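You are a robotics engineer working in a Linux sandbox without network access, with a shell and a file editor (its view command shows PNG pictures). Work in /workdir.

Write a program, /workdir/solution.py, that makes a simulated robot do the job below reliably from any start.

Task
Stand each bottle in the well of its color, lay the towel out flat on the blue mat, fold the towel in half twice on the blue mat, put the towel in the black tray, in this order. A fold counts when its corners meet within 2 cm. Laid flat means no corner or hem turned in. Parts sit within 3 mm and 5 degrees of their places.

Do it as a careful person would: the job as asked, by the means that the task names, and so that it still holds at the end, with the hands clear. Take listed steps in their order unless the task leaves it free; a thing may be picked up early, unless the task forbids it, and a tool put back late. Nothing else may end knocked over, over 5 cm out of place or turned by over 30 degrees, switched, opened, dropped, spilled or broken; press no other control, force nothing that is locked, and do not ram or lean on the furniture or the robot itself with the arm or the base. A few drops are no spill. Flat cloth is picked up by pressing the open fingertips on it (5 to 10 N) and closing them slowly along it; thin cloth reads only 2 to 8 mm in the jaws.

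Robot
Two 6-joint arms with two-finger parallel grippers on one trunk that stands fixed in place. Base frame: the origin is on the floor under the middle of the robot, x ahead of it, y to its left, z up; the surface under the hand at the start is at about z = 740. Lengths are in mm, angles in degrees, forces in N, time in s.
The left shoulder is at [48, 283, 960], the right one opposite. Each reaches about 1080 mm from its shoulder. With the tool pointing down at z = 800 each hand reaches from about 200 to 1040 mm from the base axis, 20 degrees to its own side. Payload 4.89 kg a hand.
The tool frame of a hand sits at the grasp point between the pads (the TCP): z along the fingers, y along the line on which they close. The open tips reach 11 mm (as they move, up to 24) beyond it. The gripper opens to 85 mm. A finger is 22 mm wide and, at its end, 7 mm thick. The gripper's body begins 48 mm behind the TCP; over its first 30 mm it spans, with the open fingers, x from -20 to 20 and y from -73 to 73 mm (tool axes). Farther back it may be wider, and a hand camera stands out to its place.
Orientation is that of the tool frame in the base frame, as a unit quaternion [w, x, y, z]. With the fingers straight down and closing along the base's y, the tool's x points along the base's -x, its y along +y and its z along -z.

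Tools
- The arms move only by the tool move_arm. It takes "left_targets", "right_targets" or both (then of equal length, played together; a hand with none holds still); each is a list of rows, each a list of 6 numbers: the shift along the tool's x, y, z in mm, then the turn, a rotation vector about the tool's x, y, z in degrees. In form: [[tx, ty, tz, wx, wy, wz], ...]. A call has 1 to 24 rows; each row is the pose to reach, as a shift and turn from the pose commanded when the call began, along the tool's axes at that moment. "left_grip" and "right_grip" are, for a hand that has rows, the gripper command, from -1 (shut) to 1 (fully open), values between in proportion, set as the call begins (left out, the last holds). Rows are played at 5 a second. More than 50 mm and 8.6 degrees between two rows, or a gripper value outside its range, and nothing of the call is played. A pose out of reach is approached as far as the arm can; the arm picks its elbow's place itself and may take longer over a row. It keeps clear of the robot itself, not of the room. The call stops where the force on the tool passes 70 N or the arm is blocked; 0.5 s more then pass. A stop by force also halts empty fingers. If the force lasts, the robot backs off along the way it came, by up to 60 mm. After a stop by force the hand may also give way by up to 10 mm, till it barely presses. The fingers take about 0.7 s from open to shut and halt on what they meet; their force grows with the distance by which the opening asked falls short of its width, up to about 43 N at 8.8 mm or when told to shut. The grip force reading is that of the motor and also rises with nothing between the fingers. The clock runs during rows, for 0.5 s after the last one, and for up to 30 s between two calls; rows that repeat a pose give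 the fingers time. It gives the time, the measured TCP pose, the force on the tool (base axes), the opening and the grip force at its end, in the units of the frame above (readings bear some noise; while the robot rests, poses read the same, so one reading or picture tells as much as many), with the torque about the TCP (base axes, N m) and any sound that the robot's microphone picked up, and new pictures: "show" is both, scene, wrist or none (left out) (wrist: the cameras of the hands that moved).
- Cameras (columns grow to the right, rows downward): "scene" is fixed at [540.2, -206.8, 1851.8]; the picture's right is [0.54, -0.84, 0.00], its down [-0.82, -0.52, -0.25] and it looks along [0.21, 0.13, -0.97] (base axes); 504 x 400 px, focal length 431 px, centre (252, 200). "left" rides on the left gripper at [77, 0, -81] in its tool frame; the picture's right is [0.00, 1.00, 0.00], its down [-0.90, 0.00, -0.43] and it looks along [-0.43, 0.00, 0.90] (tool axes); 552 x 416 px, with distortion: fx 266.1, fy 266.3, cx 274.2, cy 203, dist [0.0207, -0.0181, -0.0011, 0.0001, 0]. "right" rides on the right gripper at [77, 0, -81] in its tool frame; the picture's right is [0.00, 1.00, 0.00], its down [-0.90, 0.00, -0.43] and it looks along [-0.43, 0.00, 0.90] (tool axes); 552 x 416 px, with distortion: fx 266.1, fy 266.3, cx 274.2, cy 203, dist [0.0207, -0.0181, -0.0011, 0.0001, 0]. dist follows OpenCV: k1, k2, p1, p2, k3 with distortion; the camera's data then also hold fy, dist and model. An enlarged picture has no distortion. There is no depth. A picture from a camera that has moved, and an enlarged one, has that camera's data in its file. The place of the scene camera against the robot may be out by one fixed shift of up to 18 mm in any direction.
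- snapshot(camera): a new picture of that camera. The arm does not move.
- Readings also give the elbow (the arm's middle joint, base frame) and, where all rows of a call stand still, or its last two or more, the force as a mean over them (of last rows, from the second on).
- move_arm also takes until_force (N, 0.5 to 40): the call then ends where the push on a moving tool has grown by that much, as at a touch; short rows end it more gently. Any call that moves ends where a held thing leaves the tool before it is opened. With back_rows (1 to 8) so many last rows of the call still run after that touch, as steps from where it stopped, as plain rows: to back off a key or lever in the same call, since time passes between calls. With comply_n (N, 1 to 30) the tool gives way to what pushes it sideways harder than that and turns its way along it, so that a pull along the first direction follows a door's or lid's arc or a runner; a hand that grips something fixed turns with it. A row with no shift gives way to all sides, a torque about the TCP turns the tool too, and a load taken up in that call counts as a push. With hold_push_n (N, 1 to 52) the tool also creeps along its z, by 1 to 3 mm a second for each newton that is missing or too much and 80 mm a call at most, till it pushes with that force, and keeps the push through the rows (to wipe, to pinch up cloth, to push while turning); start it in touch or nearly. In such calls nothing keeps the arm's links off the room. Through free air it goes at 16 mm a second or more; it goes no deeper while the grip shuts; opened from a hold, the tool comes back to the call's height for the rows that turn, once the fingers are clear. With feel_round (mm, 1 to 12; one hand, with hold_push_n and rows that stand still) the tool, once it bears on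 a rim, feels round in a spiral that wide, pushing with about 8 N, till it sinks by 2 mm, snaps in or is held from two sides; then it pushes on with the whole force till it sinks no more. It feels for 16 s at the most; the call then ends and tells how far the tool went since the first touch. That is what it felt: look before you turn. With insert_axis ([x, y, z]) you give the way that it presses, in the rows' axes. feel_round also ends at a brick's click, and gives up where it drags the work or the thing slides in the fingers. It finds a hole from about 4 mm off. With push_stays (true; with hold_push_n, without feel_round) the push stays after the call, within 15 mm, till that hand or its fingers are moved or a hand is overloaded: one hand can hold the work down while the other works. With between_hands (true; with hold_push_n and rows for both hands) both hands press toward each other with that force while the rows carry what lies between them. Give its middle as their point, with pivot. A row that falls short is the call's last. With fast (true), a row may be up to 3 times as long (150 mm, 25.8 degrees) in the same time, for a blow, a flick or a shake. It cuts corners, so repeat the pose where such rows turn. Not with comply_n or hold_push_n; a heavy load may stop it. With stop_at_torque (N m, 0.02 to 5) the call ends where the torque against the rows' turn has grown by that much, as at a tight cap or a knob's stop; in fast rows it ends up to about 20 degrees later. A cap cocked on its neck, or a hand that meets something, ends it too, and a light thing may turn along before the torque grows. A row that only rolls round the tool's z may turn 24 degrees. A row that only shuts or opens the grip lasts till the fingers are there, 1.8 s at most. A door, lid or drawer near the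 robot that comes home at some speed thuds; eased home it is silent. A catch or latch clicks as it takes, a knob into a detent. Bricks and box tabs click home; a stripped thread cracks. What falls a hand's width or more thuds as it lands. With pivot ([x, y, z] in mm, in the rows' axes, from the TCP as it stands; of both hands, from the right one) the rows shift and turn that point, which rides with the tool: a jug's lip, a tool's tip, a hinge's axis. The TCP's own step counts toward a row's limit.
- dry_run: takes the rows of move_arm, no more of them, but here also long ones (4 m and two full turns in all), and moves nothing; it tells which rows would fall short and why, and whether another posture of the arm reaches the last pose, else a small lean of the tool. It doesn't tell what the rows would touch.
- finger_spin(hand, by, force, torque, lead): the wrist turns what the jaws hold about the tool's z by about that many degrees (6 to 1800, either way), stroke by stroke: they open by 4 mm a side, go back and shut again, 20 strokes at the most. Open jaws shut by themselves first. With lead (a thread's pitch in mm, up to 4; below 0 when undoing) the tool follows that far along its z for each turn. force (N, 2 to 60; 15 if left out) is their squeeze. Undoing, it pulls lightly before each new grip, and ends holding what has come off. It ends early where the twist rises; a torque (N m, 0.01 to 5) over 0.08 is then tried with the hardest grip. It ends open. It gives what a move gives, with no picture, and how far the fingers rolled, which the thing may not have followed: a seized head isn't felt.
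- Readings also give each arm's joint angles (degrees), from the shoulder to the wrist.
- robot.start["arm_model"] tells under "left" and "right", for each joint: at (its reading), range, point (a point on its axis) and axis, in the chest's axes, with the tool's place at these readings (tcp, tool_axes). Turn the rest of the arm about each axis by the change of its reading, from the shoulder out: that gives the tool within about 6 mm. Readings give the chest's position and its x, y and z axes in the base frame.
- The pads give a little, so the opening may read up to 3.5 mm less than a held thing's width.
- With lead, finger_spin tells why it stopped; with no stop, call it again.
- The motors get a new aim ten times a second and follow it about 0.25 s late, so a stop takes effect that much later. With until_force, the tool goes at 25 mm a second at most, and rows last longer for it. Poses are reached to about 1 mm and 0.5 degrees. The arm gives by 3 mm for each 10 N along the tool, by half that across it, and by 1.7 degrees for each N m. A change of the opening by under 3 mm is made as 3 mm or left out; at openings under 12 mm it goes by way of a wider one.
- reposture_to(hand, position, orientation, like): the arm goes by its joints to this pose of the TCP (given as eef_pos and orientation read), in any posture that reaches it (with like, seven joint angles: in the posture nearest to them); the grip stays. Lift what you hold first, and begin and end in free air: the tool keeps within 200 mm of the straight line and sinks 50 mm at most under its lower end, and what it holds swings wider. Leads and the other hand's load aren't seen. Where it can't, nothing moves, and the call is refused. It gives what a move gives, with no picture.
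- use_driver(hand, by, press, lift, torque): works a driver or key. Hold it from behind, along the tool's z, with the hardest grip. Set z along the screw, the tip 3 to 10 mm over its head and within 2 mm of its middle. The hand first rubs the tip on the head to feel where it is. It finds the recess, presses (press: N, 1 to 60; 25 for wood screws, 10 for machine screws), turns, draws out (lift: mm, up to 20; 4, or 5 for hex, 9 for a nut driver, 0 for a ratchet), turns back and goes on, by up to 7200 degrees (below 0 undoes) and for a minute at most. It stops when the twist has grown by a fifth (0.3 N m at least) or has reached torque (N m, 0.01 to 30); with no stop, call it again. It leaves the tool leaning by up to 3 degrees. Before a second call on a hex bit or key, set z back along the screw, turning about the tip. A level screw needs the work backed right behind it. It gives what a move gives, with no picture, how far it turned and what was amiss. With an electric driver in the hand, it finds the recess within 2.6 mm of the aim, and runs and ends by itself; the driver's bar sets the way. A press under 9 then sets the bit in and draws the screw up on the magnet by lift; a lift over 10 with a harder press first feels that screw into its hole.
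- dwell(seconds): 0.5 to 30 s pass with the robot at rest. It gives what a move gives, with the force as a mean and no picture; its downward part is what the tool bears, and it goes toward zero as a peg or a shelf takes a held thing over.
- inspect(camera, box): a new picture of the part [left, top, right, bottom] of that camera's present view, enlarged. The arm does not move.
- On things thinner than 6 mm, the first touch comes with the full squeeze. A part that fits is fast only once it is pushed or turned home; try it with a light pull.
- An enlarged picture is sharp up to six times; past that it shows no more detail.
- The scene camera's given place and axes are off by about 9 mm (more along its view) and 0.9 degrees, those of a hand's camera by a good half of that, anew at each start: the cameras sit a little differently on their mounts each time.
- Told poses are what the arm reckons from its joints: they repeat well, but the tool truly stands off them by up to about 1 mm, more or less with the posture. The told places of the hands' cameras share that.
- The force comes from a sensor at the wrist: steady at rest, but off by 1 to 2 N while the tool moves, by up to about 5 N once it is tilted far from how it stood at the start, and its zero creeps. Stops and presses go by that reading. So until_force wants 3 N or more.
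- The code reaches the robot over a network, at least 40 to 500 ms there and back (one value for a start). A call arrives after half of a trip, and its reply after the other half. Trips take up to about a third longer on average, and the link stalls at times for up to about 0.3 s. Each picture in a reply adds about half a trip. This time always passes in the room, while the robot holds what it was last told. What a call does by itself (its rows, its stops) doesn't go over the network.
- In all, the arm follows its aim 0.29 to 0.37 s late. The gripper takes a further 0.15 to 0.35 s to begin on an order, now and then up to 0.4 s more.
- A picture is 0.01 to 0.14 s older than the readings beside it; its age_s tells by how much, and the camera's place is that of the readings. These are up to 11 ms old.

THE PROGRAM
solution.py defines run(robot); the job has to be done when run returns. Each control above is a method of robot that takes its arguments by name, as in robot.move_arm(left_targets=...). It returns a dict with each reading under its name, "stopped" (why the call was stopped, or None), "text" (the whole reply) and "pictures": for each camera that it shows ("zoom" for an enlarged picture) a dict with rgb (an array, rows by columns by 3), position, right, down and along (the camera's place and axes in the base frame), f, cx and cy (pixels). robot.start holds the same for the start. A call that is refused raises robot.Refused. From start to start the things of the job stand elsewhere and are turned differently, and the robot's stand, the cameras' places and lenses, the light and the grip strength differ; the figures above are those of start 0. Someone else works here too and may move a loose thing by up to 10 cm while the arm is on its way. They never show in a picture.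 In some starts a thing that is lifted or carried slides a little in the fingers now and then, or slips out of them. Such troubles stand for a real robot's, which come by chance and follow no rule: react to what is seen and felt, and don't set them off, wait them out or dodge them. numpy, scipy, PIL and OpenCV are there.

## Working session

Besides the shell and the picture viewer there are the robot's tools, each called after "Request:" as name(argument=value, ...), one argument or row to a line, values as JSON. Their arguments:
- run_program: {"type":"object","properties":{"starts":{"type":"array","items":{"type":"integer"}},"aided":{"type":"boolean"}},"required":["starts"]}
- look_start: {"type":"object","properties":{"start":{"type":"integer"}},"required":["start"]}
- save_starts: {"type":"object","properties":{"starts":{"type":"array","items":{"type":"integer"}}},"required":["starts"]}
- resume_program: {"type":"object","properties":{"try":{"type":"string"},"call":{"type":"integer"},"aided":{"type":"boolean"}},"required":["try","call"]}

Start 0 reads:
clock: 0.0
left_eef_pos: [660.3, 232.7, 1065.3]
left_orientation: [-0.001, 0.001, 1.0, 0.0]
left_force: [0.0, 0.0, 0.0]
left_ft_torque: [0.0, 0.0, 0.0]
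left_width: 85.3
left_grasp_force: 0.1
left_joint angles: [5.0, 17.4, 0.0, 81.2, 98.5, 90.0, 5.0]
left_elbow: [186.0, 402.2, 1366.0]
right_eef_pos: [574.9, -246.1, 1095.3]
right_orientation: [0.0, 0.001, 1.0, 0.0]
right_force: [0.0, 0.0, 0.0]
right_ft_torque: [0.0, 0.0, 0.0]
right_width: 85.3
right_grasp_force: 0.1
right_joint angles: [4.4, 5.1, 0.0, 91.7, 96.8, 90.0, 4.5]
right_elbow: [97.2, -409.8, 1383.0]
chest position: [-0.2, -0.1, 960.1]
chest axes: [[1.0, -0.0004, 0.0], [0.0004, 1.0, 0.0], [0.0, 0.0, 1.0]]
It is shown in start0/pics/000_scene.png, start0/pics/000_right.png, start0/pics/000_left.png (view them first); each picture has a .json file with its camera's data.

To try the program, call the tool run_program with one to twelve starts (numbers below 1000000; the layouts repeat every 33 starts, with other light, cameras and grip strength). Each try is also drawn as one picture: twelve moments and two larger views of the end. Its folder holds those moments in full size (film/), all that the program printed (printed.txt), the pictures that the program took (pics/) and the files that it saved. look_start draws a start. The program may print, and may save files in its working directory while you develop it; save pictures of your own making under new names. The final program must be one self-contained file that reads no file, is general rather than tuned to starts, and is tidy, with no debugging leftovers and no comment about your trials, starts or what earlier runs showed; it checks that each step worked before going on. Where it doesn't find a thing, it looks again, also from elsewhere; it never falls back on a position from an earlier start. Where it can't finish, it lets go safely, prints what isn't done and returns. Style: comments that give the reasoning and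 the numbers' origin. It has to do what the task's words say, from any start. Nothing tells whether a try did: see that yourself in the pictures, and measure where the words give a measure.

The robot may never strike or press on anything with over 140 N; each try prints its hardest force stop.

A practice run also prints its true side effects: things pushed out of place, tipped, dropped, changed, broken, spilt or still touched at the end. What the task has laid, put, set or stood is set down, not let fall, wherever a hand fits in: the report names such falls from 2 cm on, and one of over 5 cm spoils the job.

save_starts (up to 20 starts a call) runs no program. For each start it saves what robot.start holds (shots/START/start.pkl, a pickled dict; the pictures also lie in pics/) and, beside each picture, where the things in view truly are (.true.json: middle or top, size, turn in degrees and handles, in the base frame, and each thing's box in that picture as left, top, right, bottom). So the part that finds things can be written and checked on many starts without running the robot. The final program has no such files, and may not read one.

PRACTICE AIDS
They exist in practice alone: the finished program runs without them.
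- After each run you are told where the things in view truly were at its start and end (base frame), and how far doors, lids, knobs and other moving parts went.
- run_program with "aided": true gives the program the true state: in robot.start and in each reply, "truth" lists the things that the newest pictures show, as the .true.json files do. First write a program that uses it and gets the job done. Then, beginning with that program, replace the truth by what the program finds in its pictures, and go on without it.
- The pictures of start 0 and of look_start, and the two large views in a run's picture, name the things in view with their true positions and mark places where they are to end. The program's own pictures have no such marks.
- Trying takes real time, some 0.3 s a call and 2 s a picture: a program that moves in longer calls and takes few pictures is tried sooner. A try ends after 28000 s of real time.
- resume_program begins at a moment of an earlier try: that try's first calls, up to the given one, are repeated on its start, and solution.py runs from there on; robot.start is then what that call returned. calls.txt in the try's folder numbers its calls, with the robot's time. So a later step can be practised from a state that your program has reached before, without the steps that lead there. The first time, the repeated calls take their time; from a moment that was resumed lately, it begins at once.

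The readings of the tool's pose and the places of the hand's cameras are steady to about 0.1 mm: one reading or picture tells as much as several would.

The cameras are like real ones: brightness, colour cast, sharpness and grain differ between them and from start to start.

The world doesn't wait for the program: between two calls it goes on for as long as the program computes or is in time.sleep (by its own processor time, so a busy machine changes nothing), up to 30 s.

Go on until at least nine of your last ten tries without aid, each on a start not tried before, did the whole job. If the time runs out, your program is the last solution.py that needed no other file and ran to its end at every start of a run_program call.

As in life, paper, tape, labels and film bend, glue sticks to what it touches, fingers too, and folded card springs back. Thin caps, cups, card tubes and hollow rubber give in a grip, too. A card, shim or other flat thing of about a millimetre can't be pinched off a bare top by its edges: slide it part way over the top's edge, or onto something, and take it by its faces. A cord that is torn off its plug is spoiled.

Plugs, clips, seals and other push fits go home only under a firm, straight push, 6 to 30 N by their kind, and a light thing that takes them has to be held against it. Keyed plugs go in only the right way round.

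```bash
cd /workdir; ls -laR . | head -50; cat start0/pics/*.json; nproc; free -g; python3 -c "import numpy, scipy, cv2, PIL; print(numpy.__version__, scipy.__version__, cv2.__version__, PIL.__version__)"; python3 --version
```

```text
.:
total 16
drwxr-xr-x  4 agent agent 4096 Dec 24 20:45 .
drwxr-xr-x 22 root  root  4096 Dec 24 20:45 ..
drwxr-xr-x  2 agent agent 4096 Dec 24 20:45 pics
drwxr-xr-x  3 agent agent 4096 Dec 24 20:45 start0

./pics:
total 8
drwxr-xr-x 2 agent agent 4096 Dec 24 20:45 .
drwxr-xr-x 4 agent agent 4096 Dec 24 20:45 ..

./start0:
total 12
drwxr-xr-x 3 agent agent 4096 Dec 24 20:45 .
drwxr-xr-x 4 agent agent 4096 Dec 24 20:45 ..
drwxr-xr-x 2 agent agent 4096 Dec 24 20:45 pics

./start0/pics:
total 1008
drwxr-xr-x 2 agent agent   4096 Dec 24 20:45 .
drwxr-xr-x 3 agent agent   4096 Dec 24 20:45 ..
-rw-r--r-- 1 agent agent    270 Jan  1  1970 000_left.json
-rw-r--r-- 1 agent agent 317817 Jan  1  1970 000_left.png
-rw-r--r-- 1 agent agent    273 Jan  1  1970 000_right.json
-rw-r--r-- 1 agent agent 343328 Jan  1  1970 000_right.png
-rw-r--r-- 1 agent agent    196 Jan  1  1970 000_scene.json
-rw-r--r-- 1 agent agent 344382 Jan  1  1970 000_scene.png
{"position": [583.6, 232.9, 1147.8], "right": [0.0009, 1.0, 0.0014], "down": [0.9038, -0.0015, 0.428], "along": [0.428, 0.0008, -0.9038], "f": 266.1, "cx": 274.2, "cy": 203.0, "fy": 266.3, "dist": [0.0207, -0.0181, -0.0011, 0.0001, 0], "model": "radial", "age_s": 0.026}{"position": [498.0, -246.1, 1178.0], "right": [0.0013, 1.0, 0.0012], "down": [0.9031, -0.0016, 0.4294], "along": [0.4294, 0.0004, -0.9031], "f": 266.1, "cx": 274.2, "cy": 203.0, "fy": 266.3, "dist": [0.0207, -0.0181, -0.0011, 0.0001, 0], "model": "radial", "age_s": 0.032}{"position": [540.2, -206.8, 1851.8], "right": [0.5372, -0.8434, 0.0], "down":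 [-0.8175, -0.5207, -0.2463], "along": [0.2077, 0.1323, -0.9692], "f": 430.9, "cx": 252.0, "cy": 200.0, "age_s": 0.08}2
               total        used        free      shared  buff/cache   available
Mem:               3           0           3           0           0           3
Swap:              0           0           0
2.3.5 1.16.1 4.12.0 12.3.0
Python 3.13.15
```

View /workdir/start0/pics/000_scene.png

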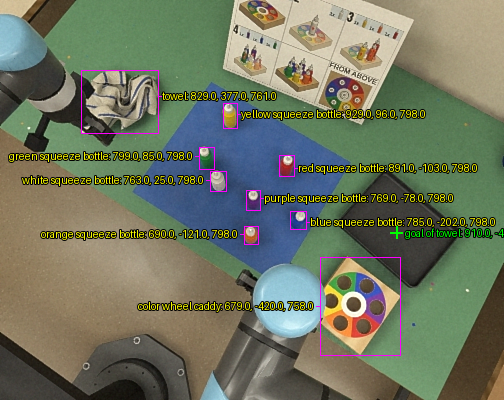

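View /workdir/start0/pics/000_left.png

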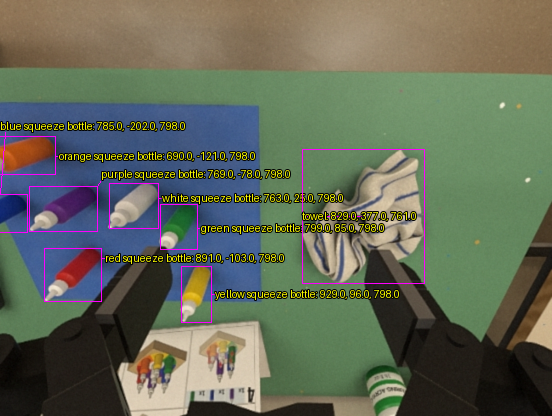

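View /workdir/start0/pics/000_right.png

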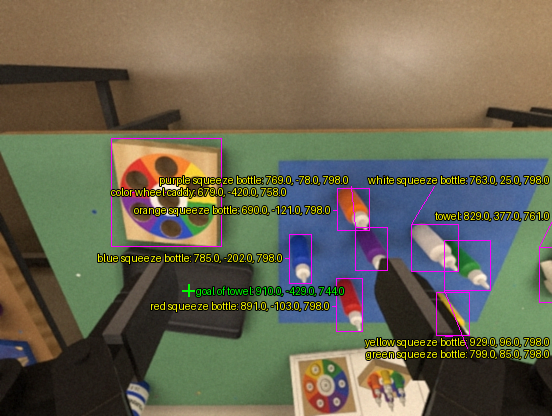

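Request:
save_starts(
  starts=[0,1,2,3,4,5,6,7,8,9,10,11,12,13,14,15,16,17,18,19],
)

```text
shots/0: start.pkl, pics/000_scene.true.json, pics/000_right.true.json, pics/000_left.true.json
shots/1: start.pkl, pics/000_scene.true.json, pics/000_right.true.json, pics/000_left.true.json
shots/2: start.pkl, pics/000_scene.true.json, pics/000_right.true.json, pics/000_left.true.json
shots/3: start.pkl, pics/000_scene.true.json, pics/000_right.true.json, pics/000_left.true.json
shots/4: start.pkl, pics/000_scene.true.json, pics/000_right.true.json, pics/000_left.true.json
shots/5: start.pkl, pics/000_scene.true.json, pics/000_right.true.json, pics/000_left.true.json
shots/6: start.pkl, pics/000_scene.true.json, pics/000_right.true.json, pics/000_left.true.json
shots/7: start.pkl, pics/000_scene.true.json, pics/000_right.true.json, pics/000_left.true.json
shots/8: start.pkl, pics/000_scene.true.json, pics/000_right.true.json, pics/000_left.true.json
shots/9: start.pkl, pics/000_scene.true.json, pics/000_right.true.json, pics/000_left.true.json
shots/10: start.pkl, pics/000_scene.true.json, pics/000_right.true.json, pics/000_left.true.json
shots/11: start.pkl, pics/000_scene.true.json, pics/000_right.true.json, pics/000_left.true.json
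shots/12: start.pkl, pics/000_scene.true.json, pics/000_right.true.json, pics/000_left.true.json
shots/13: start.pkl, pics/000_scene.true.json, pics/000_right.true.json, pics/000_left.true.json
shots/14: start.pkl, pics/000_scene.true.json, pics/000_right.true.json, pics/000_left.true.json
shots/15: start.pkl, pics/000_scene.true.json, pics/000_right.true.json, pics/000_left.true.json
shots/16: start.pkl, pics/000_scene.true.json, pics/000_right.true.json, pics/000_left.true.json
shots/17: start.pkl, pics/000_scene.true.json, pics/000_right.true.json, pics/000_left.true.json
shots/18: start.pkl, pics/000_scene.true.json, pics/000_right.true.json, pics/000_left.true.json
shots/19: start.pkl, pics/000_scene.true.json, pics/000_right.true.json, pics/000_left.true.json
```

Request:
look_start(
  start=1,
)

```text
clock: 0.0
left_eef_pos: [538.4, 156.5, 1049.3]
left_orientation: [0.0, 0.0, 1.0, 0.0]
left_force: [0.0, 0.0, 0.0]
left_ft_torque: [0.0, 0.0, 0.0]
left_width: 85.1
left_grasp_force: 0.0
left_joint angles: [14.6, 6.5, 0.0, 96.9, 103.4, 90.0, 14.6]
left_elbow: [105.1, 400.9, 1382.0]
right_eef_pos: [603.7, -379.2, 1083.5]
right_orientation: [0.0, 0.0, 1.0, -0.001]
right_force: [0.0, 0.0, 0.0]
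right_ft_torque: [0.0, 0.0, 0.0]
right_width: 85.1
right_grasp_force: 0.1
right_joint angles: [-9.8, 5.5, 0.0, 92.9, 98.5, 90.1, -9.8]
right_elbow: [101.1, -420.0, 1383.0]
chest position: [0.0, 0.1, 960.0]
chest axes: [[1.0, -0.0004, 0.0], [0.0004, 1.0, 0.0], [0.0, 0.0, 1.0]]
pictures: runs/002_start1/pics/000_scene.png, runs/002_start1/pics/000_right.png, runs/002_start1/pics/000_left.png
```

```bash
cd /workdir; cat shots/0/pics/000_scene.true.json; echo; python3 -c "
import pickle
s=pickle.load(open('shots/0/start.pkl','rb'))
for k,v in s.items():
    if k=='pictures':
        for c,p in v.items(): print(c,{a:(b if a!='rgb' else b.shape) for a,b in p.items()})
    else: print(k,repr(v))
"
python3 -c "
from PIL import Image
ims=[Image.open(f'shots/{i}/pics/000_scene.png') for i in range(20)]
for k in range(2):
    W=Image.new('RGB',(504*4,400*3))
    for j,im in enumerate(ims[k*12:k*12+12]): W.paste(im,((j%4)*504,(j//4)*400))
    W.save(f'pics/scenes{k}.png')
"
```

```text
{"time_s": 0.0, "things": [{"name": "color wheel caddy", "centre": [679.0, -420.0, 758.0], "size": [170.0, 156.0, 36.0], "yaw": 174.0, "tilt": 0, "foot_top_z": [740.0, 776.0], "box": [320, 257, 400, 355]}, {"name": "white squeeze bottle", "centre": [763.0, 25.0, 798.0], "size": [34.0, 34.0, 112.0], "yaw": 161.0, "tilt": 0, "foot_top_z": [742.0, 854.0], "box": [210, 171, 226, 191]}, {"name": "red squeeze bottle", "centre": [891.0, -103.0, 798.0], "size": [34.0, 34.0, 112.0], "yaw": -124.0, "tilt": 0, "foot_top_z": [742.0, 854.0], "box": [279, 155, 294, 176]}, {"name": "orange squeeze bottle", "centre": [690.0, -121.0, 798.0], "size": [34.0, 34.0, 112.0], "yaw": 110.0, "tilt": 0, "foot_top_z": [742.0, 854.0], "box": [244, 226, 258, 244]}, {"name": "yellow squeeze bottle", "centre": [929.0, 96.0, 798.0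], "size": [34.0, 34.0, 112.0], "yaw": 71.0, "tilt": 0, "foot_top_z": [742.0, 854.0], "box": [223, 103, 237, 128]}, {"name": "green squeeze bottle", "centre": [799.0, 85.0, 798.0], "size": [34.0, 34.0, 112.0], "yaw": 108.0, "tilt": 0, "foot_top_z": [742.0, 854.0], "box": [199, 147, 214, 169]}, {"name": "blue squeeze bottle", "centre": [785.0, -202.0, 798.0], "size": [34.0, 34.0, 112.0], "yaw": -51.0, "tilt": 0, "foot_top_z": [742.0, 854.0], "box": [290, 211, 306, 229]}, {"name": "purple squeeze bottle", "centre": [769.0, -78.0, 798.0], "size": [34.0, 34.0, 112.0], "yaw": 33.0, "tilt": 0, "foot_top_z": [742.0, 854.0], "box": [246, 190, 260, 210]}, {"name": "towel", "centre": [829.0, 377.0, 761.0], "corners": [[841.0, 284.0, 741.0], [929.0, 346.0, 754.0], [822.0, 484.0, 764.0], [686.0, 426.0, 741.0]], "top_z": 804.0, "own_corners": [[791.0, 335.0, 741.0], [929.0, 346.0, 754.0], [869.0, 404.0, 753.0], [686.0, 426.0, 741.0]], "lies_open": 0.27, "box": [81, 70, 158, 133]}, {"name": "blue mat", "top": [815.0, -15.0, 742.0], "size": [450.0, 380.0], "yaw": -90.0}, {"name": "linen tray", "top": [910.0, -429.0, 744.0], "size": [244.0, 194.0], "yaw": -101.0}]}
stopped None
text 'clock: 0.0\nleft_eef_pos: [660.3, 232.7, 1065.3]\nleft_orientation: [-0.001, 0.001, 1.0, 0.0]\nleft_force: [0.0, 0.0, 0.0]\nleft_ft_torque: [0.0, 0.0, 0.0]\nleft_width: 85.3\nleft_grasp_force: 0.1\nleft_joint angles: [5.0, 17.4, 0.0, 81.2, 98.5, 90.0, 5.0]\nleft_elbow: [186.0, 402.2, 1366.0]\nright_eef_pos: [574.9, -246.1, 1095.3]\nright_orientation: [0.0, 0.001, 1.0, 0.0]\nright_force: [0.0, 0.0, 0.0]\nright_ft_torque: [0.0, 0.0, 0.0]\nright_width: 85.3\nright_grasp_force: 0.1\nright_joint angles: [4.4, 5.1, 0.0, 91.7, 96.8, 90.0, 4.5]\nright_elbow: [97.2, -409.8, 1383.0]\nchest position: [-0.2, -0.1, 960.1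]\nchest axes: [[1.0, -0.0004, 0.0], [0.0004, 1.0, 0.0], [0.0, 0.0, 1.0]]'
clock 0.0
left_eef_pos [660.3, 232.7, 1065.3]
left_orientation [-0.001, 0.001, 1.0, 0.0]
left_force [0.0, 0.0, 0.0]
left_ft_torque [0.0, 0.0, 0.0]
left_width 85.3
left_grasp_force 0.1
left_joint angles [5.0, 17.4, 0.0, 81.2, 98.5, 90.0, 5.0]
left_elbow [186.0, 402.2, 1366.0]
right_eef_pos [574.9, -246.1, 1095.3]
right_orientation [0.0, 0.001, 1.0, 0.0]
right_force [0.0, 0.0, 0.0]
right_ft_torque [0.0, 0.0, 0.0]
right_width 85.3
right_grasp_force 0.1
right_joint angles [4.4, 5.1, 0.0, 91.7, 96.8, 90.0, 4.5]
right_elbow [97.2, -409.8, 1383.0]
chest position [-0.2, -0.1, 960.1]
chest axes [[1.0, -0.0004, 0.0], [0.0004, 1.0, 0.0], [0.0, 0.0, 1.0]]
scene {'position': array([ 540.2, -206.8, 1851.8]), 'right': array([ 0.5372, -0.8434,  0.    ]), 'down': array([-0.8175, -0.5207, -0.2463]), 'along': array([ 0.2077,  0.1323, -0.9692]), 'f': 430.9, 'cx': 252.0, 'cy': 200.0, 'age_s': 0.08, 'rgb': (400, 504, 3)}
right {'position': array([ 498. , -246.1, 1178. ]), 'right': array([0.0013, 1.    , 0.0012]), 'down': array([ 0.9031, -0.0016,  0.4294]), 'along': array([ 4.294e-01,  4.000e-04, -9.031e-01]), 'f': 266.1, 'cx': 274.2, 'cy': 203.0, 'fy': 266.3, 'dist': array([ 0.0207, -0.0181, -0.0011,  0.0001,  0.    ]), 'model': 'radial', 'age_s': 0.032, 'rgb': (416, 552, 3)}
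left {'position': array([ 583.6,  232.9, 1147.8]), 'right': array([9.0e-04, 1.0e+00, 1.4e-03]), 'down': array([ 0.9038, -0.0015,  0.428 ]), 'along': array([ 4.280e-01,  8.000e-04, -9.038e-01]), 'f': 266.1, 'cx': 274.2, 'cy': 203.0, 'fy': 266.3, 'dist': array([ 0.0207, -0.0181, -0.0011,  0.0001,  0.    ]), 'model': 'radial', 'age_s': 0.026, 'rgb': (416, 552, 3)}
arm_model {'left': {'at': [5.01, 17.36, 0.0, 81.18, 98.46, 90.04, 4.97], 'range': [[-170.0, 170.0], [-95.0, 112.0], [0.0, 0.0], [2.0, 164.0], [-66.0, 273.0], [-170.0, 170.0], [-175.0, 175.0]], 'point': [[60.0, 420.0, 0.0], [48.0, 282.5, 0.0], [48.0, 282.5, 0.0], [185.7, 402.0, 405.7], [571.9, 368.1, 347.5], [560.8, 241.6, 347.5], [660.3, 232.9, 247.4]], 'axis': [[0.0, 0.0, -1.0], [0.0873, 0.9962, 0.0], [0.0, 0.0, 0.0], [0.0873, 0.9962, 0.0], [-0.0873, -0.9962, 0.0], [0.9962, -0.0873, -0.0012], [0.0012, -0.0008, 1.0]], 'slides': [False, False, False, False, False, False, False], 'tcp': [660.1, 233.1, 105.3], 'tool_axes': [[-1.0, 0.0007, 0.0012], [0.0007, 1.0, 0.0008], [-0.0012, 0.0008, -1.0]]}, 'right': {'at': [4.41, 5.08, 0.0, 91.67, 96.77, 89.98, 4.46], 'range': [[-170.0, 170.0], [-95.0, 112.0], [0.0, 0.0], [2.0, 164.0], [-66.0, 273.0], [-170.0, 170.0], [-175.0, 175.0]], 'point': [[60.0, -420.0, 0.0], [49.4, -282.4, 0.0], [49.4, -282.4, 0.0], [97.0, -410.1, 423.3], [485.1, -380.2, 377.3], [475.3, -253.6, 377.3], [575.1, -245.8, 277.3]], 'axis': [[0.0, 0.0, 1.0], [-0.0769, 0.997, 0.0], [0.0, 0.0, 0.0], [-0.0769, 0.997, 0.0], [0.0769, -0.997, 0.0], [-0.997, -0.0769, -0.0005], [0.0004, 0.0004, -1.0]], 'slides': [False, False, False, False, False, False, False], 'tcp': [575.2, -245.8, 135.3], 'tool_axes': [[-1.0, 0.0008, -0.0004], [0.0008, 1.0, 0.0004], [0.0004, 0.0004, -1.0]]}}
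```

View /workdir/pics/scenes0.png

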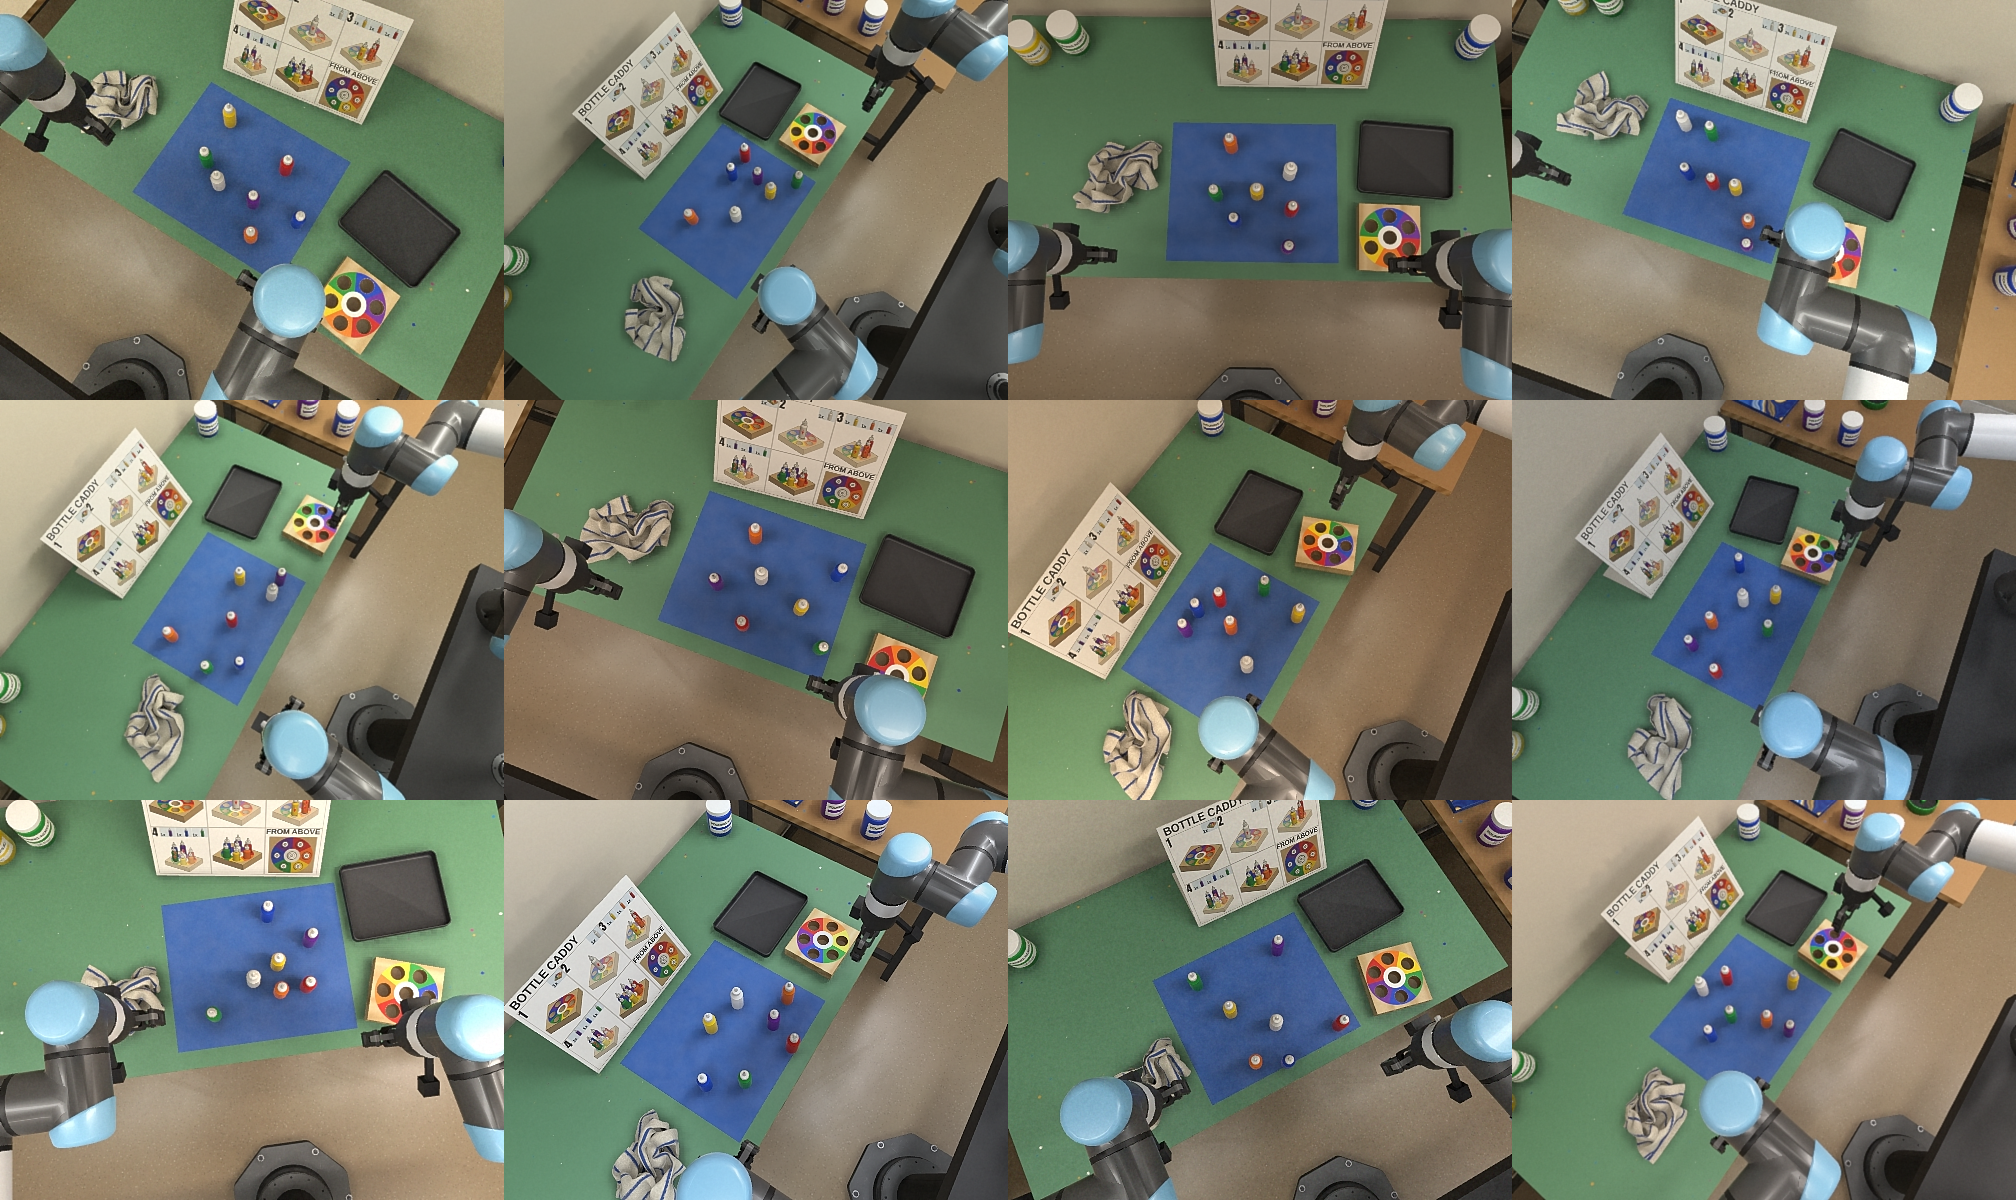

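View /workdir/pics/scenes1.png

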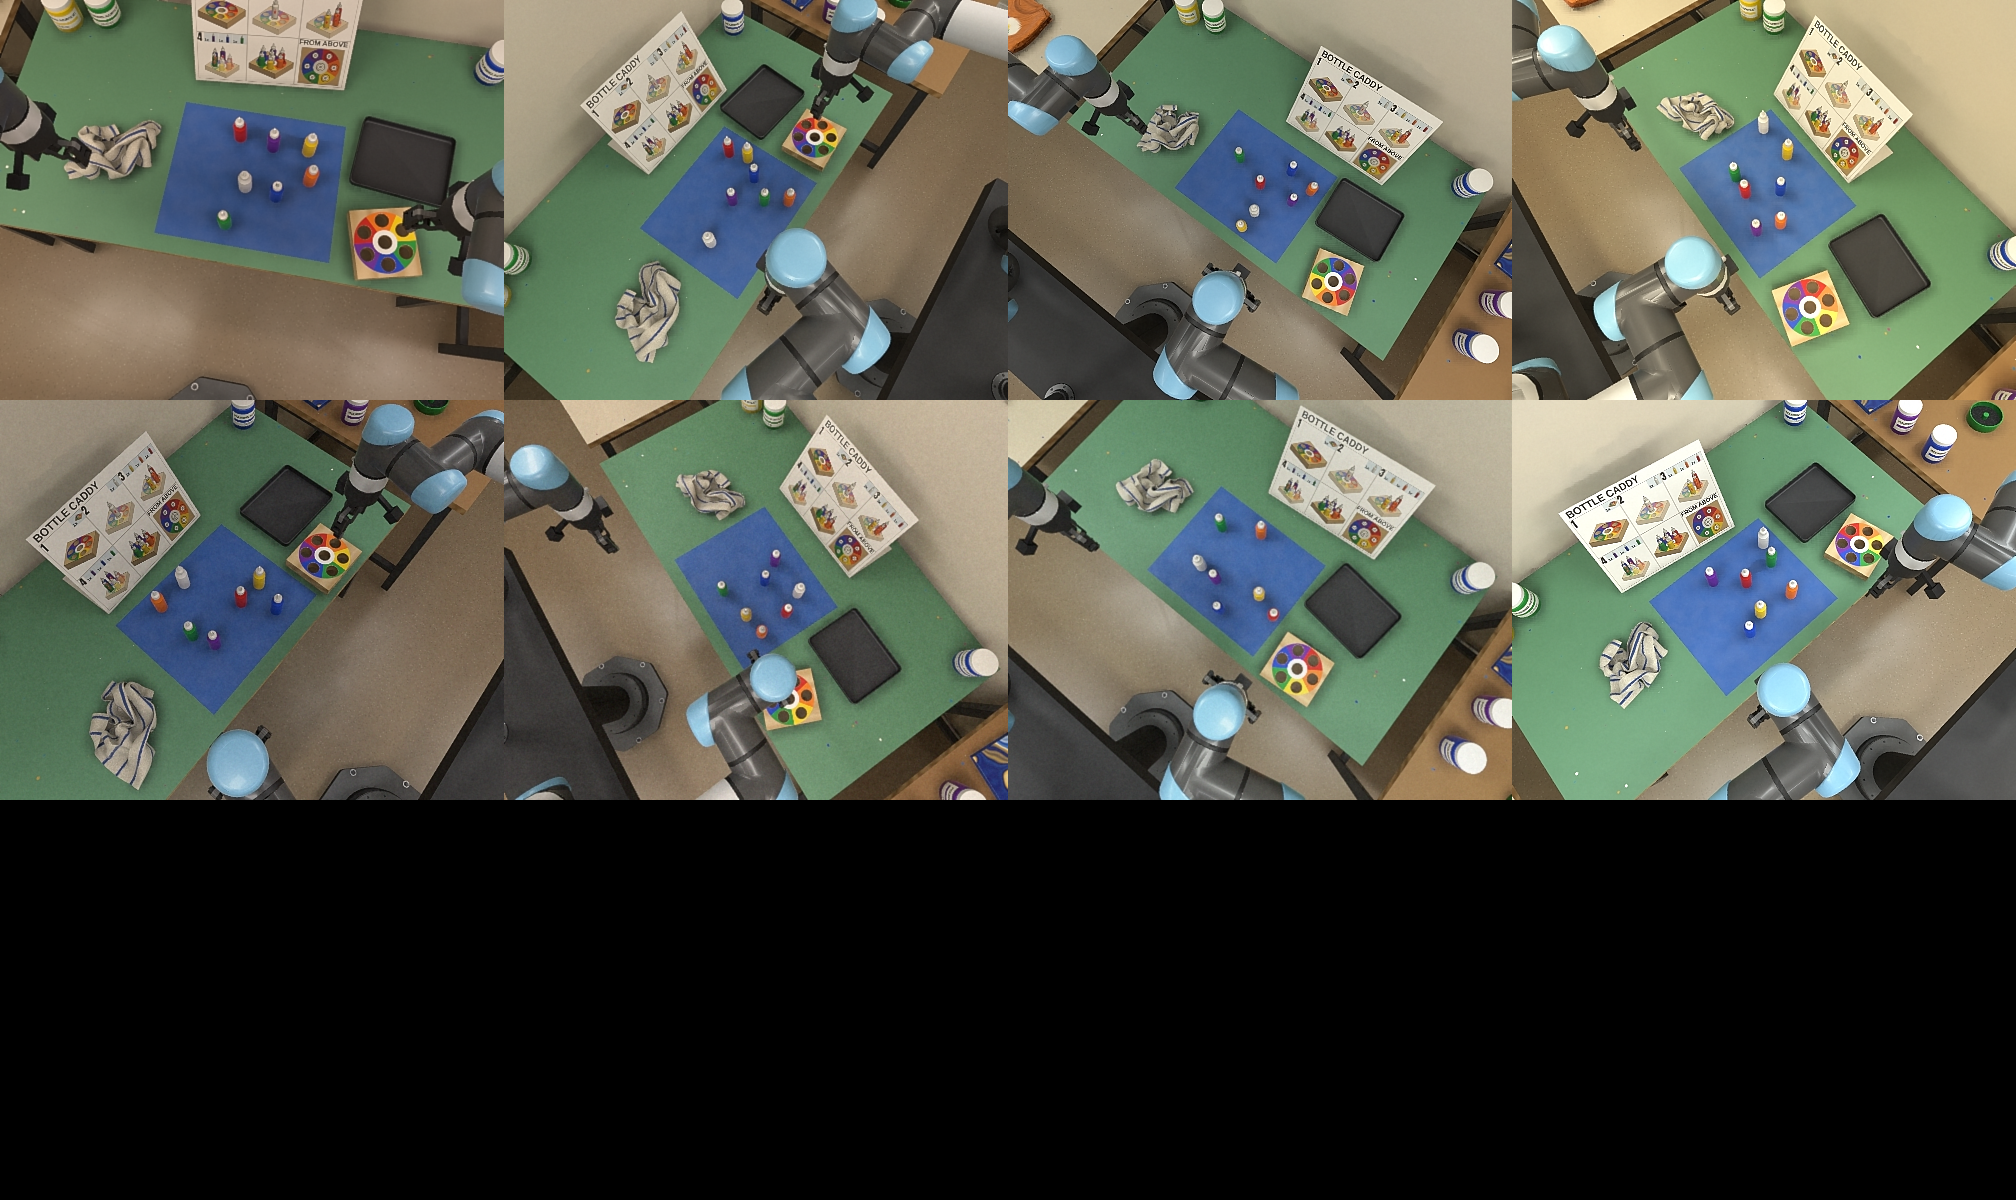

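```bash
cd /workdir; python3 -c "
import json,pickle
for i in range(20):
    t=json.load(open(f'shots/{i}/pics/000_scene.true.json'))['things']
    s=pickle.load(open(f'shots/{i}/start.pkl','rb'))
    d={x['name']:x for x in t}
    c=d.get('color wheel caddy');m=d['blue mat'];r=d['linen tray'];w=d['towel']
    print(i,'caddy',c and (c['centre'],c['size'],c['yaw']),'mat',m['top'],m['size'],m['yaw'],'tray',r['top'],r['size'],r['yaw'])
    print('   towel',w['centre'],w['top_z'],w['own_corners'],w['lies_open'])
    print('   bot',[(x['name'][:3],int(x['centre'][0]),int(x['centre'][1])) for x in t if 'bottle' in x['name']], set(tuple(x['size']) for x in t if 'bottle' in x['name']))
    print('   cam',s['pictures']['scene']['position'],s['pictures']['scene']['f'],s['pictures']['left']['f'],s['pictures']['right']['f'], s['pictures']['left']['rgb'].shape,s['pictures']['scene']['rgb'].shape, [x['name'] for x in t if 'bottle' not in x['name']][4:])
"
```

```text
0 caddy ([679.0, -420.0, 758.0], [170.0, 156.0, 36.0], 174.0) mat [815.0, -15.0, 742.0] [450.0, 380.0] -90.0 tray [910.0, -429.0, 744.0] [244.0, 194.0] -101.0
   towel [829.0, 377.0, 761.0] 804.0 [[791.0, 335.0, 741.0], [929.0, 346.0, 754.0], [869.0, 404.0, 753.0], [686.0, 426.0, 741.0]] 0.27
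   bot [('whi', 763, 25), ('red', 891, -103), ('ora', 690, -121), ('yel', 929, 96), ('gre', 799, 85), ('blu', 785, -202), ('pur', 769, -78)] {(34.0, 34.0, 112.0)}
   cam [ 540.2 -206.8 1851.8] 430.9 266.1 266.1 (416, 552, 3) (400, 504, 3) []
1 caddy ([723.0, -368.0, 758.0], [170.0, 156.0, 36.0], 89.0) mat [815.0, -15.0, 742.0] [450.0, 380.0] -90.0 tray [944.0, -385.0, 744.0] [244.0, 194.0] -87.0
   towel [798.0, 367.0, 760.0] 800.0 [[776.0, 340.0, 741.0], [904.0, 348.0, 751.0], [845.0, 394.0, 756.0], [673.0, 427.0, 741.0]] 0.27
   bot [('whi', 771, 6), ('red', 864, -176), ('ora', 879, 90), ('yel', 725, -118), ('gre', 675, -195), ('blu', 861, -99), ('pur', 785, -135)] {(34.0, 34.0, 112.0)}
   cam [ 577.3  197.3 1820.4] 349.4 266.1 266.1 (416, 552, 3) (400, 504, 3) []
2 caddy ([690.0, -366.0, 758.0], [170.0, 156.0, 36.0], 178.0) mat [815.0, -15.0, 742.0] [450.0, 380.0] -90.0 tray [903.0, -422.0, 744.0] [244.0, 194.0] -94.0
   towel [852.0, 342.0, 762.0] 804.0 [[831.0, 327.0, 741.0], [929.0, 234.0, 758.0], [930.0, 335.0, 754.0], [761.0, 457.0, 741.0]] 0.27
   bot [('whi', 859, -111), ('red', 760, -115), ('ora', 933, 46), ('yel', 804, -26), ('gre', 799, 82), ('blu', 729, 30), ('pur', 662, -106)] {(34.0, 34.0, 112.0)}
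   cam [ 560.7  -39.7 1857.8] 426.7 266.1 266.1 (416, 552, 3) (400, 504, 3) []
3 caddy ([710.0, -389.0, 758.0], [170.0, 156.0, 36.0], -174.0) mat [815.0, -15.0, 742.0] [450.0, 380.0] -90.0 tray [956.0, -417.0, 744.0] [244.0, 194.0] -98.0
   towel [890.0, 364.0, 759.0] 797.0 [[856.0, 343.0, 751.0], [952.0, 255.0, 756.0], [1015.0, 427.0, 758.0], [798.0, 493.0, 741.0]] 0.3
   bot [('whi', 932, 129), ('red', 789, -11), ('ora', 715, -142), ('yel', 794, -77), ('gre', 928, 43), ('blu', 794, 66), ('pur', 652, -159)] {(34.0, 34.0, 112.0)}
   cam [ 579.3 -221.8 1856.3] 388.1 266.1 266.1 (416, 552, 3) (400, 504, 3) []
4 caddy ([693.0, -436.0, 758.0], [170.0, 156.0, 36.0], 88.0) mat [815.0, -15.0, 742.0] [450.0, 380.0] -90.0 tray [954.0, -403.0, 744.0] [244.0, 194.0] -85.0
   towel [806.0, 361.0, 760.0] 804.0 [[756.0, 321.0, 741.0], [879.0, 249.0, 758.0], [842.0, 353.0, 770.0], [731.0, 487.0, 741.0]] 0.28
   bot [('whi', 701, -139), ('red', 766, 0), ('ora', 904, 131), ('yel', 815, -135), ('gre', 756, 160), ('blu', 678, 102), ('pur', 701, -197)] {(34.0, 34.0, 112.0)}
   cam [ 567.1  219.4 1812.9] 345.6 266.1 266.1 (416, 552, 3) (400, 504, 3) ['black tray']
5 caddy ([695.0, -408.0, 758.0], [170.0, 156.0, 36.0], -2.0) mat [815.0, -15.0, 742.0] [450.0, 380.0] -90.0 tray [938.0, -395.0, 744.0] [244.0, 194.0] -94.0
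   towel [831.0, 358.0, 758.0] 792.0 [[804.0, 334.0, 741.0], [924.0, 279.0, 760.0], [873.0, 384.0, 762.0], [700.0, 447.0, 741.0]] 0.3
   bot [('whi', 820, -8), ('red', 689, -5), ('ora', 919, 44), ('yel', 777, -130), ('gre', 698, -209), ('blu', 895, -192), ('pur', 766, 95)] {(34.0, 34.0, 112.0)}
   cam [ 606.  -100.6 1862.8] 436.0 266.1 266.1 (416, 552, 3) (400, 504, 3) []
6 caddy ([690.0, -405.0, 758.0], [170.0, 156.0, 36.0], 20.0) mat [815.0, -15.0, 742.0] [450.0, 380.0] -90.0 tray [927.0, -408.0, 744.0] [244.0, 194.0] -86.0
   towel [850.0, 327.0, 759.0] 793.0 [[832.0, 312.0, 746.0], [934.0, 236.0, 760.0], [895.0, 340.0, 762.0], [785.0, 448.0, 741.0]] 0.28
   bot [('whi', 710, 31), ('red', 873, -92), ('ora', 803, -39), ('yel', 661, -163), ('gre', 782, -185), ('blu', 910, -33), ('pur', 907, 31)] {(34.0, 34.0, 112.0)}
   cam [ 576.2  190.4 1840.4] 404.1 266.1 266.1 (416, 552, 3) (400, 504, 3) ['black tray']
7 caddy ([698.0, -274.0, 758.0], [170.0, 156.0, 36.0], 5.0) mat [815.0, 35.0, 742.0] [450.0, 380.0] -90.0 tray [928.0, -374.0, 744.0] [244.0, 194.0] -80.0
   towel [839.0, 439.0, 760.0] 794.0 [[813.0, 428.0, 741.0], [897.0, 342.0, 753.0], [871.0, 454.0, 755.0], [743.0, 556.0, 741.0]] 0.27
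   bot [('whi', 829, -21), ('red', 792, 219), ('ora', 881, 89), ('yel', 742, -77), ('gre', 715, 33), ('blu', 897, -123), ('pur', 898, 180)] {(34.0, 34.0, 112.0)}
   cam [ 582.   325.8 1808.5] 354.8 266.1 266.1 (416, 552, 3) (400, 504, 3) []
8 caddy ([691.0, -313.0, 758.0], [170.0, 156.0, 36.0], 72.0) mat [815.0, 35.0, 742.0] [450.0, 380.0] -90.0 tray [944.0, -333.0, 744.0] [244.0, 194.0] -88.0
   towel [764.0, 382.0, 762.0] 807.0 [[719.0, 348.0, 741.0], [842.0, 291.0, 761.0], [876.0, 458.0, 741.0], [688.0, 482.0, 741.0]] 0.27
   bot [('whi', 777, 51), ('red', 745, -79), ('ora', 740, -11), ('yel', 810, -14), ('gre', 704, 158), ('blu', 938, -6), ('pur', 859, -101)] {(34.0, 34.0, 112.0)}
   cam [ 604.6   64.4 1853.4] 447.6 266.1 266.1 (416, 552, 3) (400, 504, 3) []
9 caddy ([721.0, -391.0, 758.0], [170.0, 156.0, 36.0], -92.0) mat [815.0, -15.0, 742.0] [450.0, 380.0] -90.0 tray [932.0, -390.0, 744.0] [244.0, 194.0] -90.0
   towel [777.0, 366.0, 761.0] 811.0 [[734.0, 341.0, 741.0], [851.0, 258.0, 759.0], [852.0, 363.0, 744.0], [698.0, 460.0, 741.0]] 0.25
   bot [('whi', 831, -99), ('red', 638, -69), ('ora', 720, -184), ('yel', 852, 0), ('gre', 693, 76), ('blu', 775, 137), ('pur', 713, -97)] {(34.0, 34.0, 112.0)}
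   cam [ 555.6  267.8 1812.2] 412.7 266.1 266.1 (416, 552, 3) (400, 504, 3) ['black tray']
10 caddy ([697.0, -379.0, 758.0], [170.0, 156.0, 36.0], -12.0) mat [815.0, -15.0, 742.0] [450.0, 380.0] -90.0 tray [944.0, -391.0, 744.0] [244.0, 194.0] -87.0
   towel [752.0, 317.0, 762.0] 806.0 [[711.0, 265.0, 747.0], [834.0, 234.0, 763.0], [795.0, 325.0, 767.0], [633.0, 419.0, 741.0]] 0.26
   bot [('whi', 735, -35), ('red', 655, -185), ('ora', 669, 60), ('yel', 822, 56), ('gre', 934, 105), ('blu', 632, -15), ('pur', 921, -139)] {(34.0, 34.0, 112.0)}
   cam [ 594.7   94.3 1846.3] 411.3 266.1 266.1 (416, 552, 3) (400, 504, 3) []
11 caddy ([702.0, -361.0, 758.0], [170.0, 156.0, 36.0], 177.0) mat [815.0, -15.0, 742.0] [450.0, 380.0] -90.0 tray [925.0, -419.0, 744.0] [244.0, 194.0] -87.0
   towel [840.0, 364.0, 763.0] 807.0 [[789.0, 339.0, 741.0], [916.0, 265.0, 760.0], [915.0, 353.0, 753.0], [754.0, 469.0, 742.0]] 0.25
   bot [('whi', 962, -4), ('red', 921, -77), ('ora', 737, -36), ('yel', 744, -187), ('gre', 833, 16), ('blu', 846, 98), ('pur', 665, -50)] {(34.0, 34.0, 112.0)}
   cam [ 535.2  242.6 1812.7] 364.8 266.1 266.1 (416, 552, 3) (400, 504, 3) ['black tray']
12 caddy ([693.0, -364.0, 758.0], [170.0, 156.0, 36.0], 13.0) mat [815.0, -15.0, 742.0] [450.0, 380.0] -90.0 tray [925.0, -398.0, 744.0] [244.0, 194.0] -96.0
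   towel [826.0, 359.0, 760.0] 799.0 [[809.0, 337.0, 753.0], [912.0, 256.0, 758.0], [873.0, 362.0, 758.0], [728.0, 466.0, 741.0]] 0.27
   bot [('whi', 786, 2), ('red', 925, 39), ('ora', 830, -162), ('yel', 913, -148), ('gre', 679, 35), ('blu', 773, -81), ('pur', 910, -52)] {(34.0, 34.0, 112.0)}
   cam [ 439.9  -92.5 1813. ] 430.4 266.1 266.1 (416, 552, 3) (400, 504, 3) ['black tray']
13 caddy ([715.0, -364.0, 758.0], [170.0, 156.0, 36.0], -87.0) mat [815.0, -15.0, 742.0] [450.0, 380.0] -90.0 tray [949.0, -397.0, 744.0] [244.0, 194.0] -96.0
   towel [821.0, 361.0, 760.0] 798.0 [[782.0, 351.0, 741.0], [885.0, 255.0, 755.0], [876.0, 363.0, 761.0], [720.0, 483.0, 741.0]] 0.29
   bot [('whi', 792, 119), ('red', 926, -163), ('ora', 667, -130), ('yel', 863, -182), ('gre', 731, -86), ('blu', 804, -134), ('pur', 816, -29)] {(34.0, 34.0, 112.0)}
   cam [ 552.3  234.3 1808.2] 351.8 266.1 266.1 (416, 552, 3) (400, 504, 3) ['black tray']
14 caddy ([689.0, -474.0, 758.0], [170.0, 156.0, 36.0], -166.0) mat [815.0, -65.0, 742.0] [450.0, 380.0] -90.0 tray [920.0, -434.0, 744.0] [244.0, 194.0] -87.0
   towel [795.0, 295.0, 759.0] 800.0 [[750.0, 248.0, 741.0], [902.0, 270.0, 744.0], [862.0, 337.0, 757.0], [661.0, 341.0, 741.0]] 0.27
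   bot [('whi', 723, -126), ('red', 816, -82), ('ora', 903, -241), ('yel', 656, -122), ('gre', 851, 34), ('blu', 921, -143), ('pur', 831, -209)] {(34.0, 34.0, 112.0)}
   cam [ 590.7 -270.  1841. ] 319.2 266.1 266.1 (416, 552, 3) (400, 504, 3) []
15 caddy ([689.0, -491.0, 758.0], [170.0, 156.0, 36.0], -17.0) mat [815.0, -115.0, 742.0] [450.0, 380.0] -90.0 tray [929.0, -516.0, 744.0] [244.0, 194.0] -98.0
   towel [793.0, 231.0, 761.0] 809.0 [[757.0, 220.0, 741.0], [837.0, 129.0, 758.0], [813.0, 228.0, 781.0], [686.0, 361.0, 741.0]] 0.27
   bot [('whi', 935, 58), ('red', 748, -98), ('ora', 776, -244), ('yel', 937, -70), ('gre', 755, -33), ('blu', 841, -158), ('pur', 704, -219)] {(34.0, 34.0, 112.0)}
   cam [ 548.8 -480.4 1814.1] 361.9 266.1 266.1 (416, 552, 3) (400, 504, 3) []
16 caddy ([729.0, -442.0, 758.0], [170.0, 156.0, 36.0], -90.0) mat [865.0, -115.0, 742.0] [450.0, 380.0] -90.0 tray [939.0, -528.0, 744.0] [244.0, 194.0] -90.0
   towel [834.0, 264.0, 761.0] 800.0 [[810.0, 246.0, 741.0], [941.0, 220.0, 749.0], [877.0, 280.0, 756.0], [722.0, 354.0, 741.0]] 0.28
   bot [('whi', 996, -112), ('red', 828, -176), ('ora', 994, -16), ('yel', 826, -254), ('gre', 866, -10), ('blu', 736, -224), ('pur', 801, -33)] {(34.0, 34.0, 112.0)}
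   cam [ 541.2  142.3 1806.4] 391.2 266.1 266.1 (416, 552, 3) (400, 504, 3) ['black tray']
17 caddy ([695.0, -392.0, 758.0], [170.0, 156.0, 36.0], -23.0) mat [815.0, -15.0, 742.0] [450.0, 380.0] -90.0 tray [950.0, -397.0, 744.0] [244.0, 194.0] -89.0
   towel [866.0, 349.0, 761.0] 804.0 [[833.0, 316.0, 751.0], [944.0, 248.0, 758.0], [915.0, 345.0, 758.0], [773.0, 458.0, 741.0]] 0.27
   bot [('whi', 915, -127), ('red', 843, -162), ('ora', 738, -174), ('yel', 726, -99), ('gre', 708, 15), ('blu', 845, -31), ('pur', 912, 8)] {(34.0, 34.0, 112.0)}
   cam [ 629.5 -280.5 1825.4] 330.8 266.1 266.1 (416, 552, 3) (400, 504, 3) ['black tray']
18 caddy ([682.0, -268.0, 758.0], [170.0, 156.0, 36.0], -85.0) mat [815.0, 85.0, 742.0] [450.0, 380.0] -90.0 tray [937.0, -294.0, 744.0] [244.0, 194.0] -97.0
   towel [853.0, 465.0, 760.0] 797.0 [[814.0, 443.0, 741.0], [929.0, 367.0, 748.0], [933.0, 464.0, 763.0], [804.0, 564.0, 741.0]] 0.28
   bot [('whi', 747, 177), ('red', 765, -109), ('ora', 954, 92), ('yel', 788, -33), ('gre', 891, 210), ('blu', 675, 37), ('pur', 743, 109)] {(34.0, 34.0, 112.0)}
   cam [ 623.2 -144.6 1834.1] 347.1 266.1 266.1 (416, 552, 3) (400, 504, 3) []
19 caddy ([705.0, -307.0, 758.0], [170.0, 156.0, 36.0], -74.0) mat [815.0, 85.0, 742.0] [450.0, 380.0] -90.0 tray [931.0, -310.0, 744.0] [244.0, 194.0] -89.0
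   towel [880.0, 448.0, 760.0] 799.0 [[848.0, 442.0, 741.0], [930.0, 346.0, 756.0], [942.0, 442.0, 768.0], [789.0, 550.0, 742.0]] 0.25
   bot [('whi', 918, -87), ('red', 850, 42), ('ora', 732, -39), ('yel', 747, 73), ('gre', 852, -63), ('blu', 721, 137), ('pur', 923, 118)] {(34.0, 34.0, 112.0)}
   cam [ 494.8  265.5 1821.5] 374.3 266.1 266.1 (416, 552, 3) (400, 504, 3) []
```

```bash
mkdir -p /workdir/dev && cd /workdir && cat > solution.py <<'EOF'
import numpy as np, pickle
from scipy.spatial.transform import Rotation as Rot

def rot(q): return Rot.from_quat([q[1],q[2],q[3],q[0]]).as_matrix()
DOWN=np.array([[-1.,0,0],[0,1,0],[0,0,-1]])
def tool(yaw=0,pitch=0):
    return Rot.from_euler('z',yaw,degrees=True).as_matrix()@Rot.from_euler('y',-pitch,degrees=True).as_matrix()@DOWN

class Bot:
    def __init__(s,robot):
        s.r=robot; s.last=robot.start
    def pose(s,h): return np.array(s.last[h+'_eef_pos']),rot(s.last[h+'_orientation'])
    def rows(s,h,p,R,n=None):
        p0,R0=s.pose(h)
        d=R0.T@(np.array(p)-p0); w=Rot.from_matrix(R0.T@R).as_rotvec(degrees=True)
        if n is None: return int(max(1,np.ceil(np.linalg.norm(d)/45),np.ceil(np.linalg.norm(w)/8)))
        return [list(map(float,np.r_[d,w]*(i+1)/n)) for i in range(n)]
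    def go(s,show=None,**t):
        kw={k:v for k,v in t.items() if k not in('left','right')}
        hs=[h for h in('left','right') if h in t]
        n=max(s.rows(h,*t[h]) for h in hs)
        for h in hs: kw[h+'_targets']=s.rows(h,*t[h],n)
        if show: kw['show']=show
        s.last=s.r.move_arm(**kw)
        print(s.last['text']); print({h:t[h][0] for h in hs})
        return s.last

def run(robot):
    b=Bot(robot)
    T={t['name']:t for t in robot.start['truth']} if isinstance(robot.start['truth'],list) else robot.start['truth']
    print(T)
    tw=np.array(T['towel']['centre']); cd=np.array(T['color wheel caddy']['centre'])
    r=b.go(left=([tw[0]-90,tw[1],960],tool(0,-25)),right=([cd[0]-90,cd[1],930],tool(0,-25)),show='both')
    print(r.keys())
    robot.inspect(camera='left',box=[138,50,414,258])
    robot.inspect(camera='right',box=[138,50,414,258])
    r=b.go(left=([tw[0],tw[1],960],tool(0,0)),right=([cd[0],cd[1],900],tool(0,0)),show='both')
    z=robot.inspect(camera='right',box=[138,50,414,258])
    print({k:(v if k!='rgb' else v.shape) for k,v in z['pictures']['zoom'].items()}); print(z['text'])
    r=b.go(left=([620,250,1000],tool(0,0)),right=([640,-120,930],tool(0,30)),show='both')
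    robot.inspect(camera='right',box=[138,50,414,258])
    robot.inspect(camera='scene',box=[215,0,420,130])
    r=b.go(right=([560,-120,800],tool(0,55)),show='both')
    robot.inspect(camera='right',box=[138,50,414,258])
EOF
```

```text
(no output)
```

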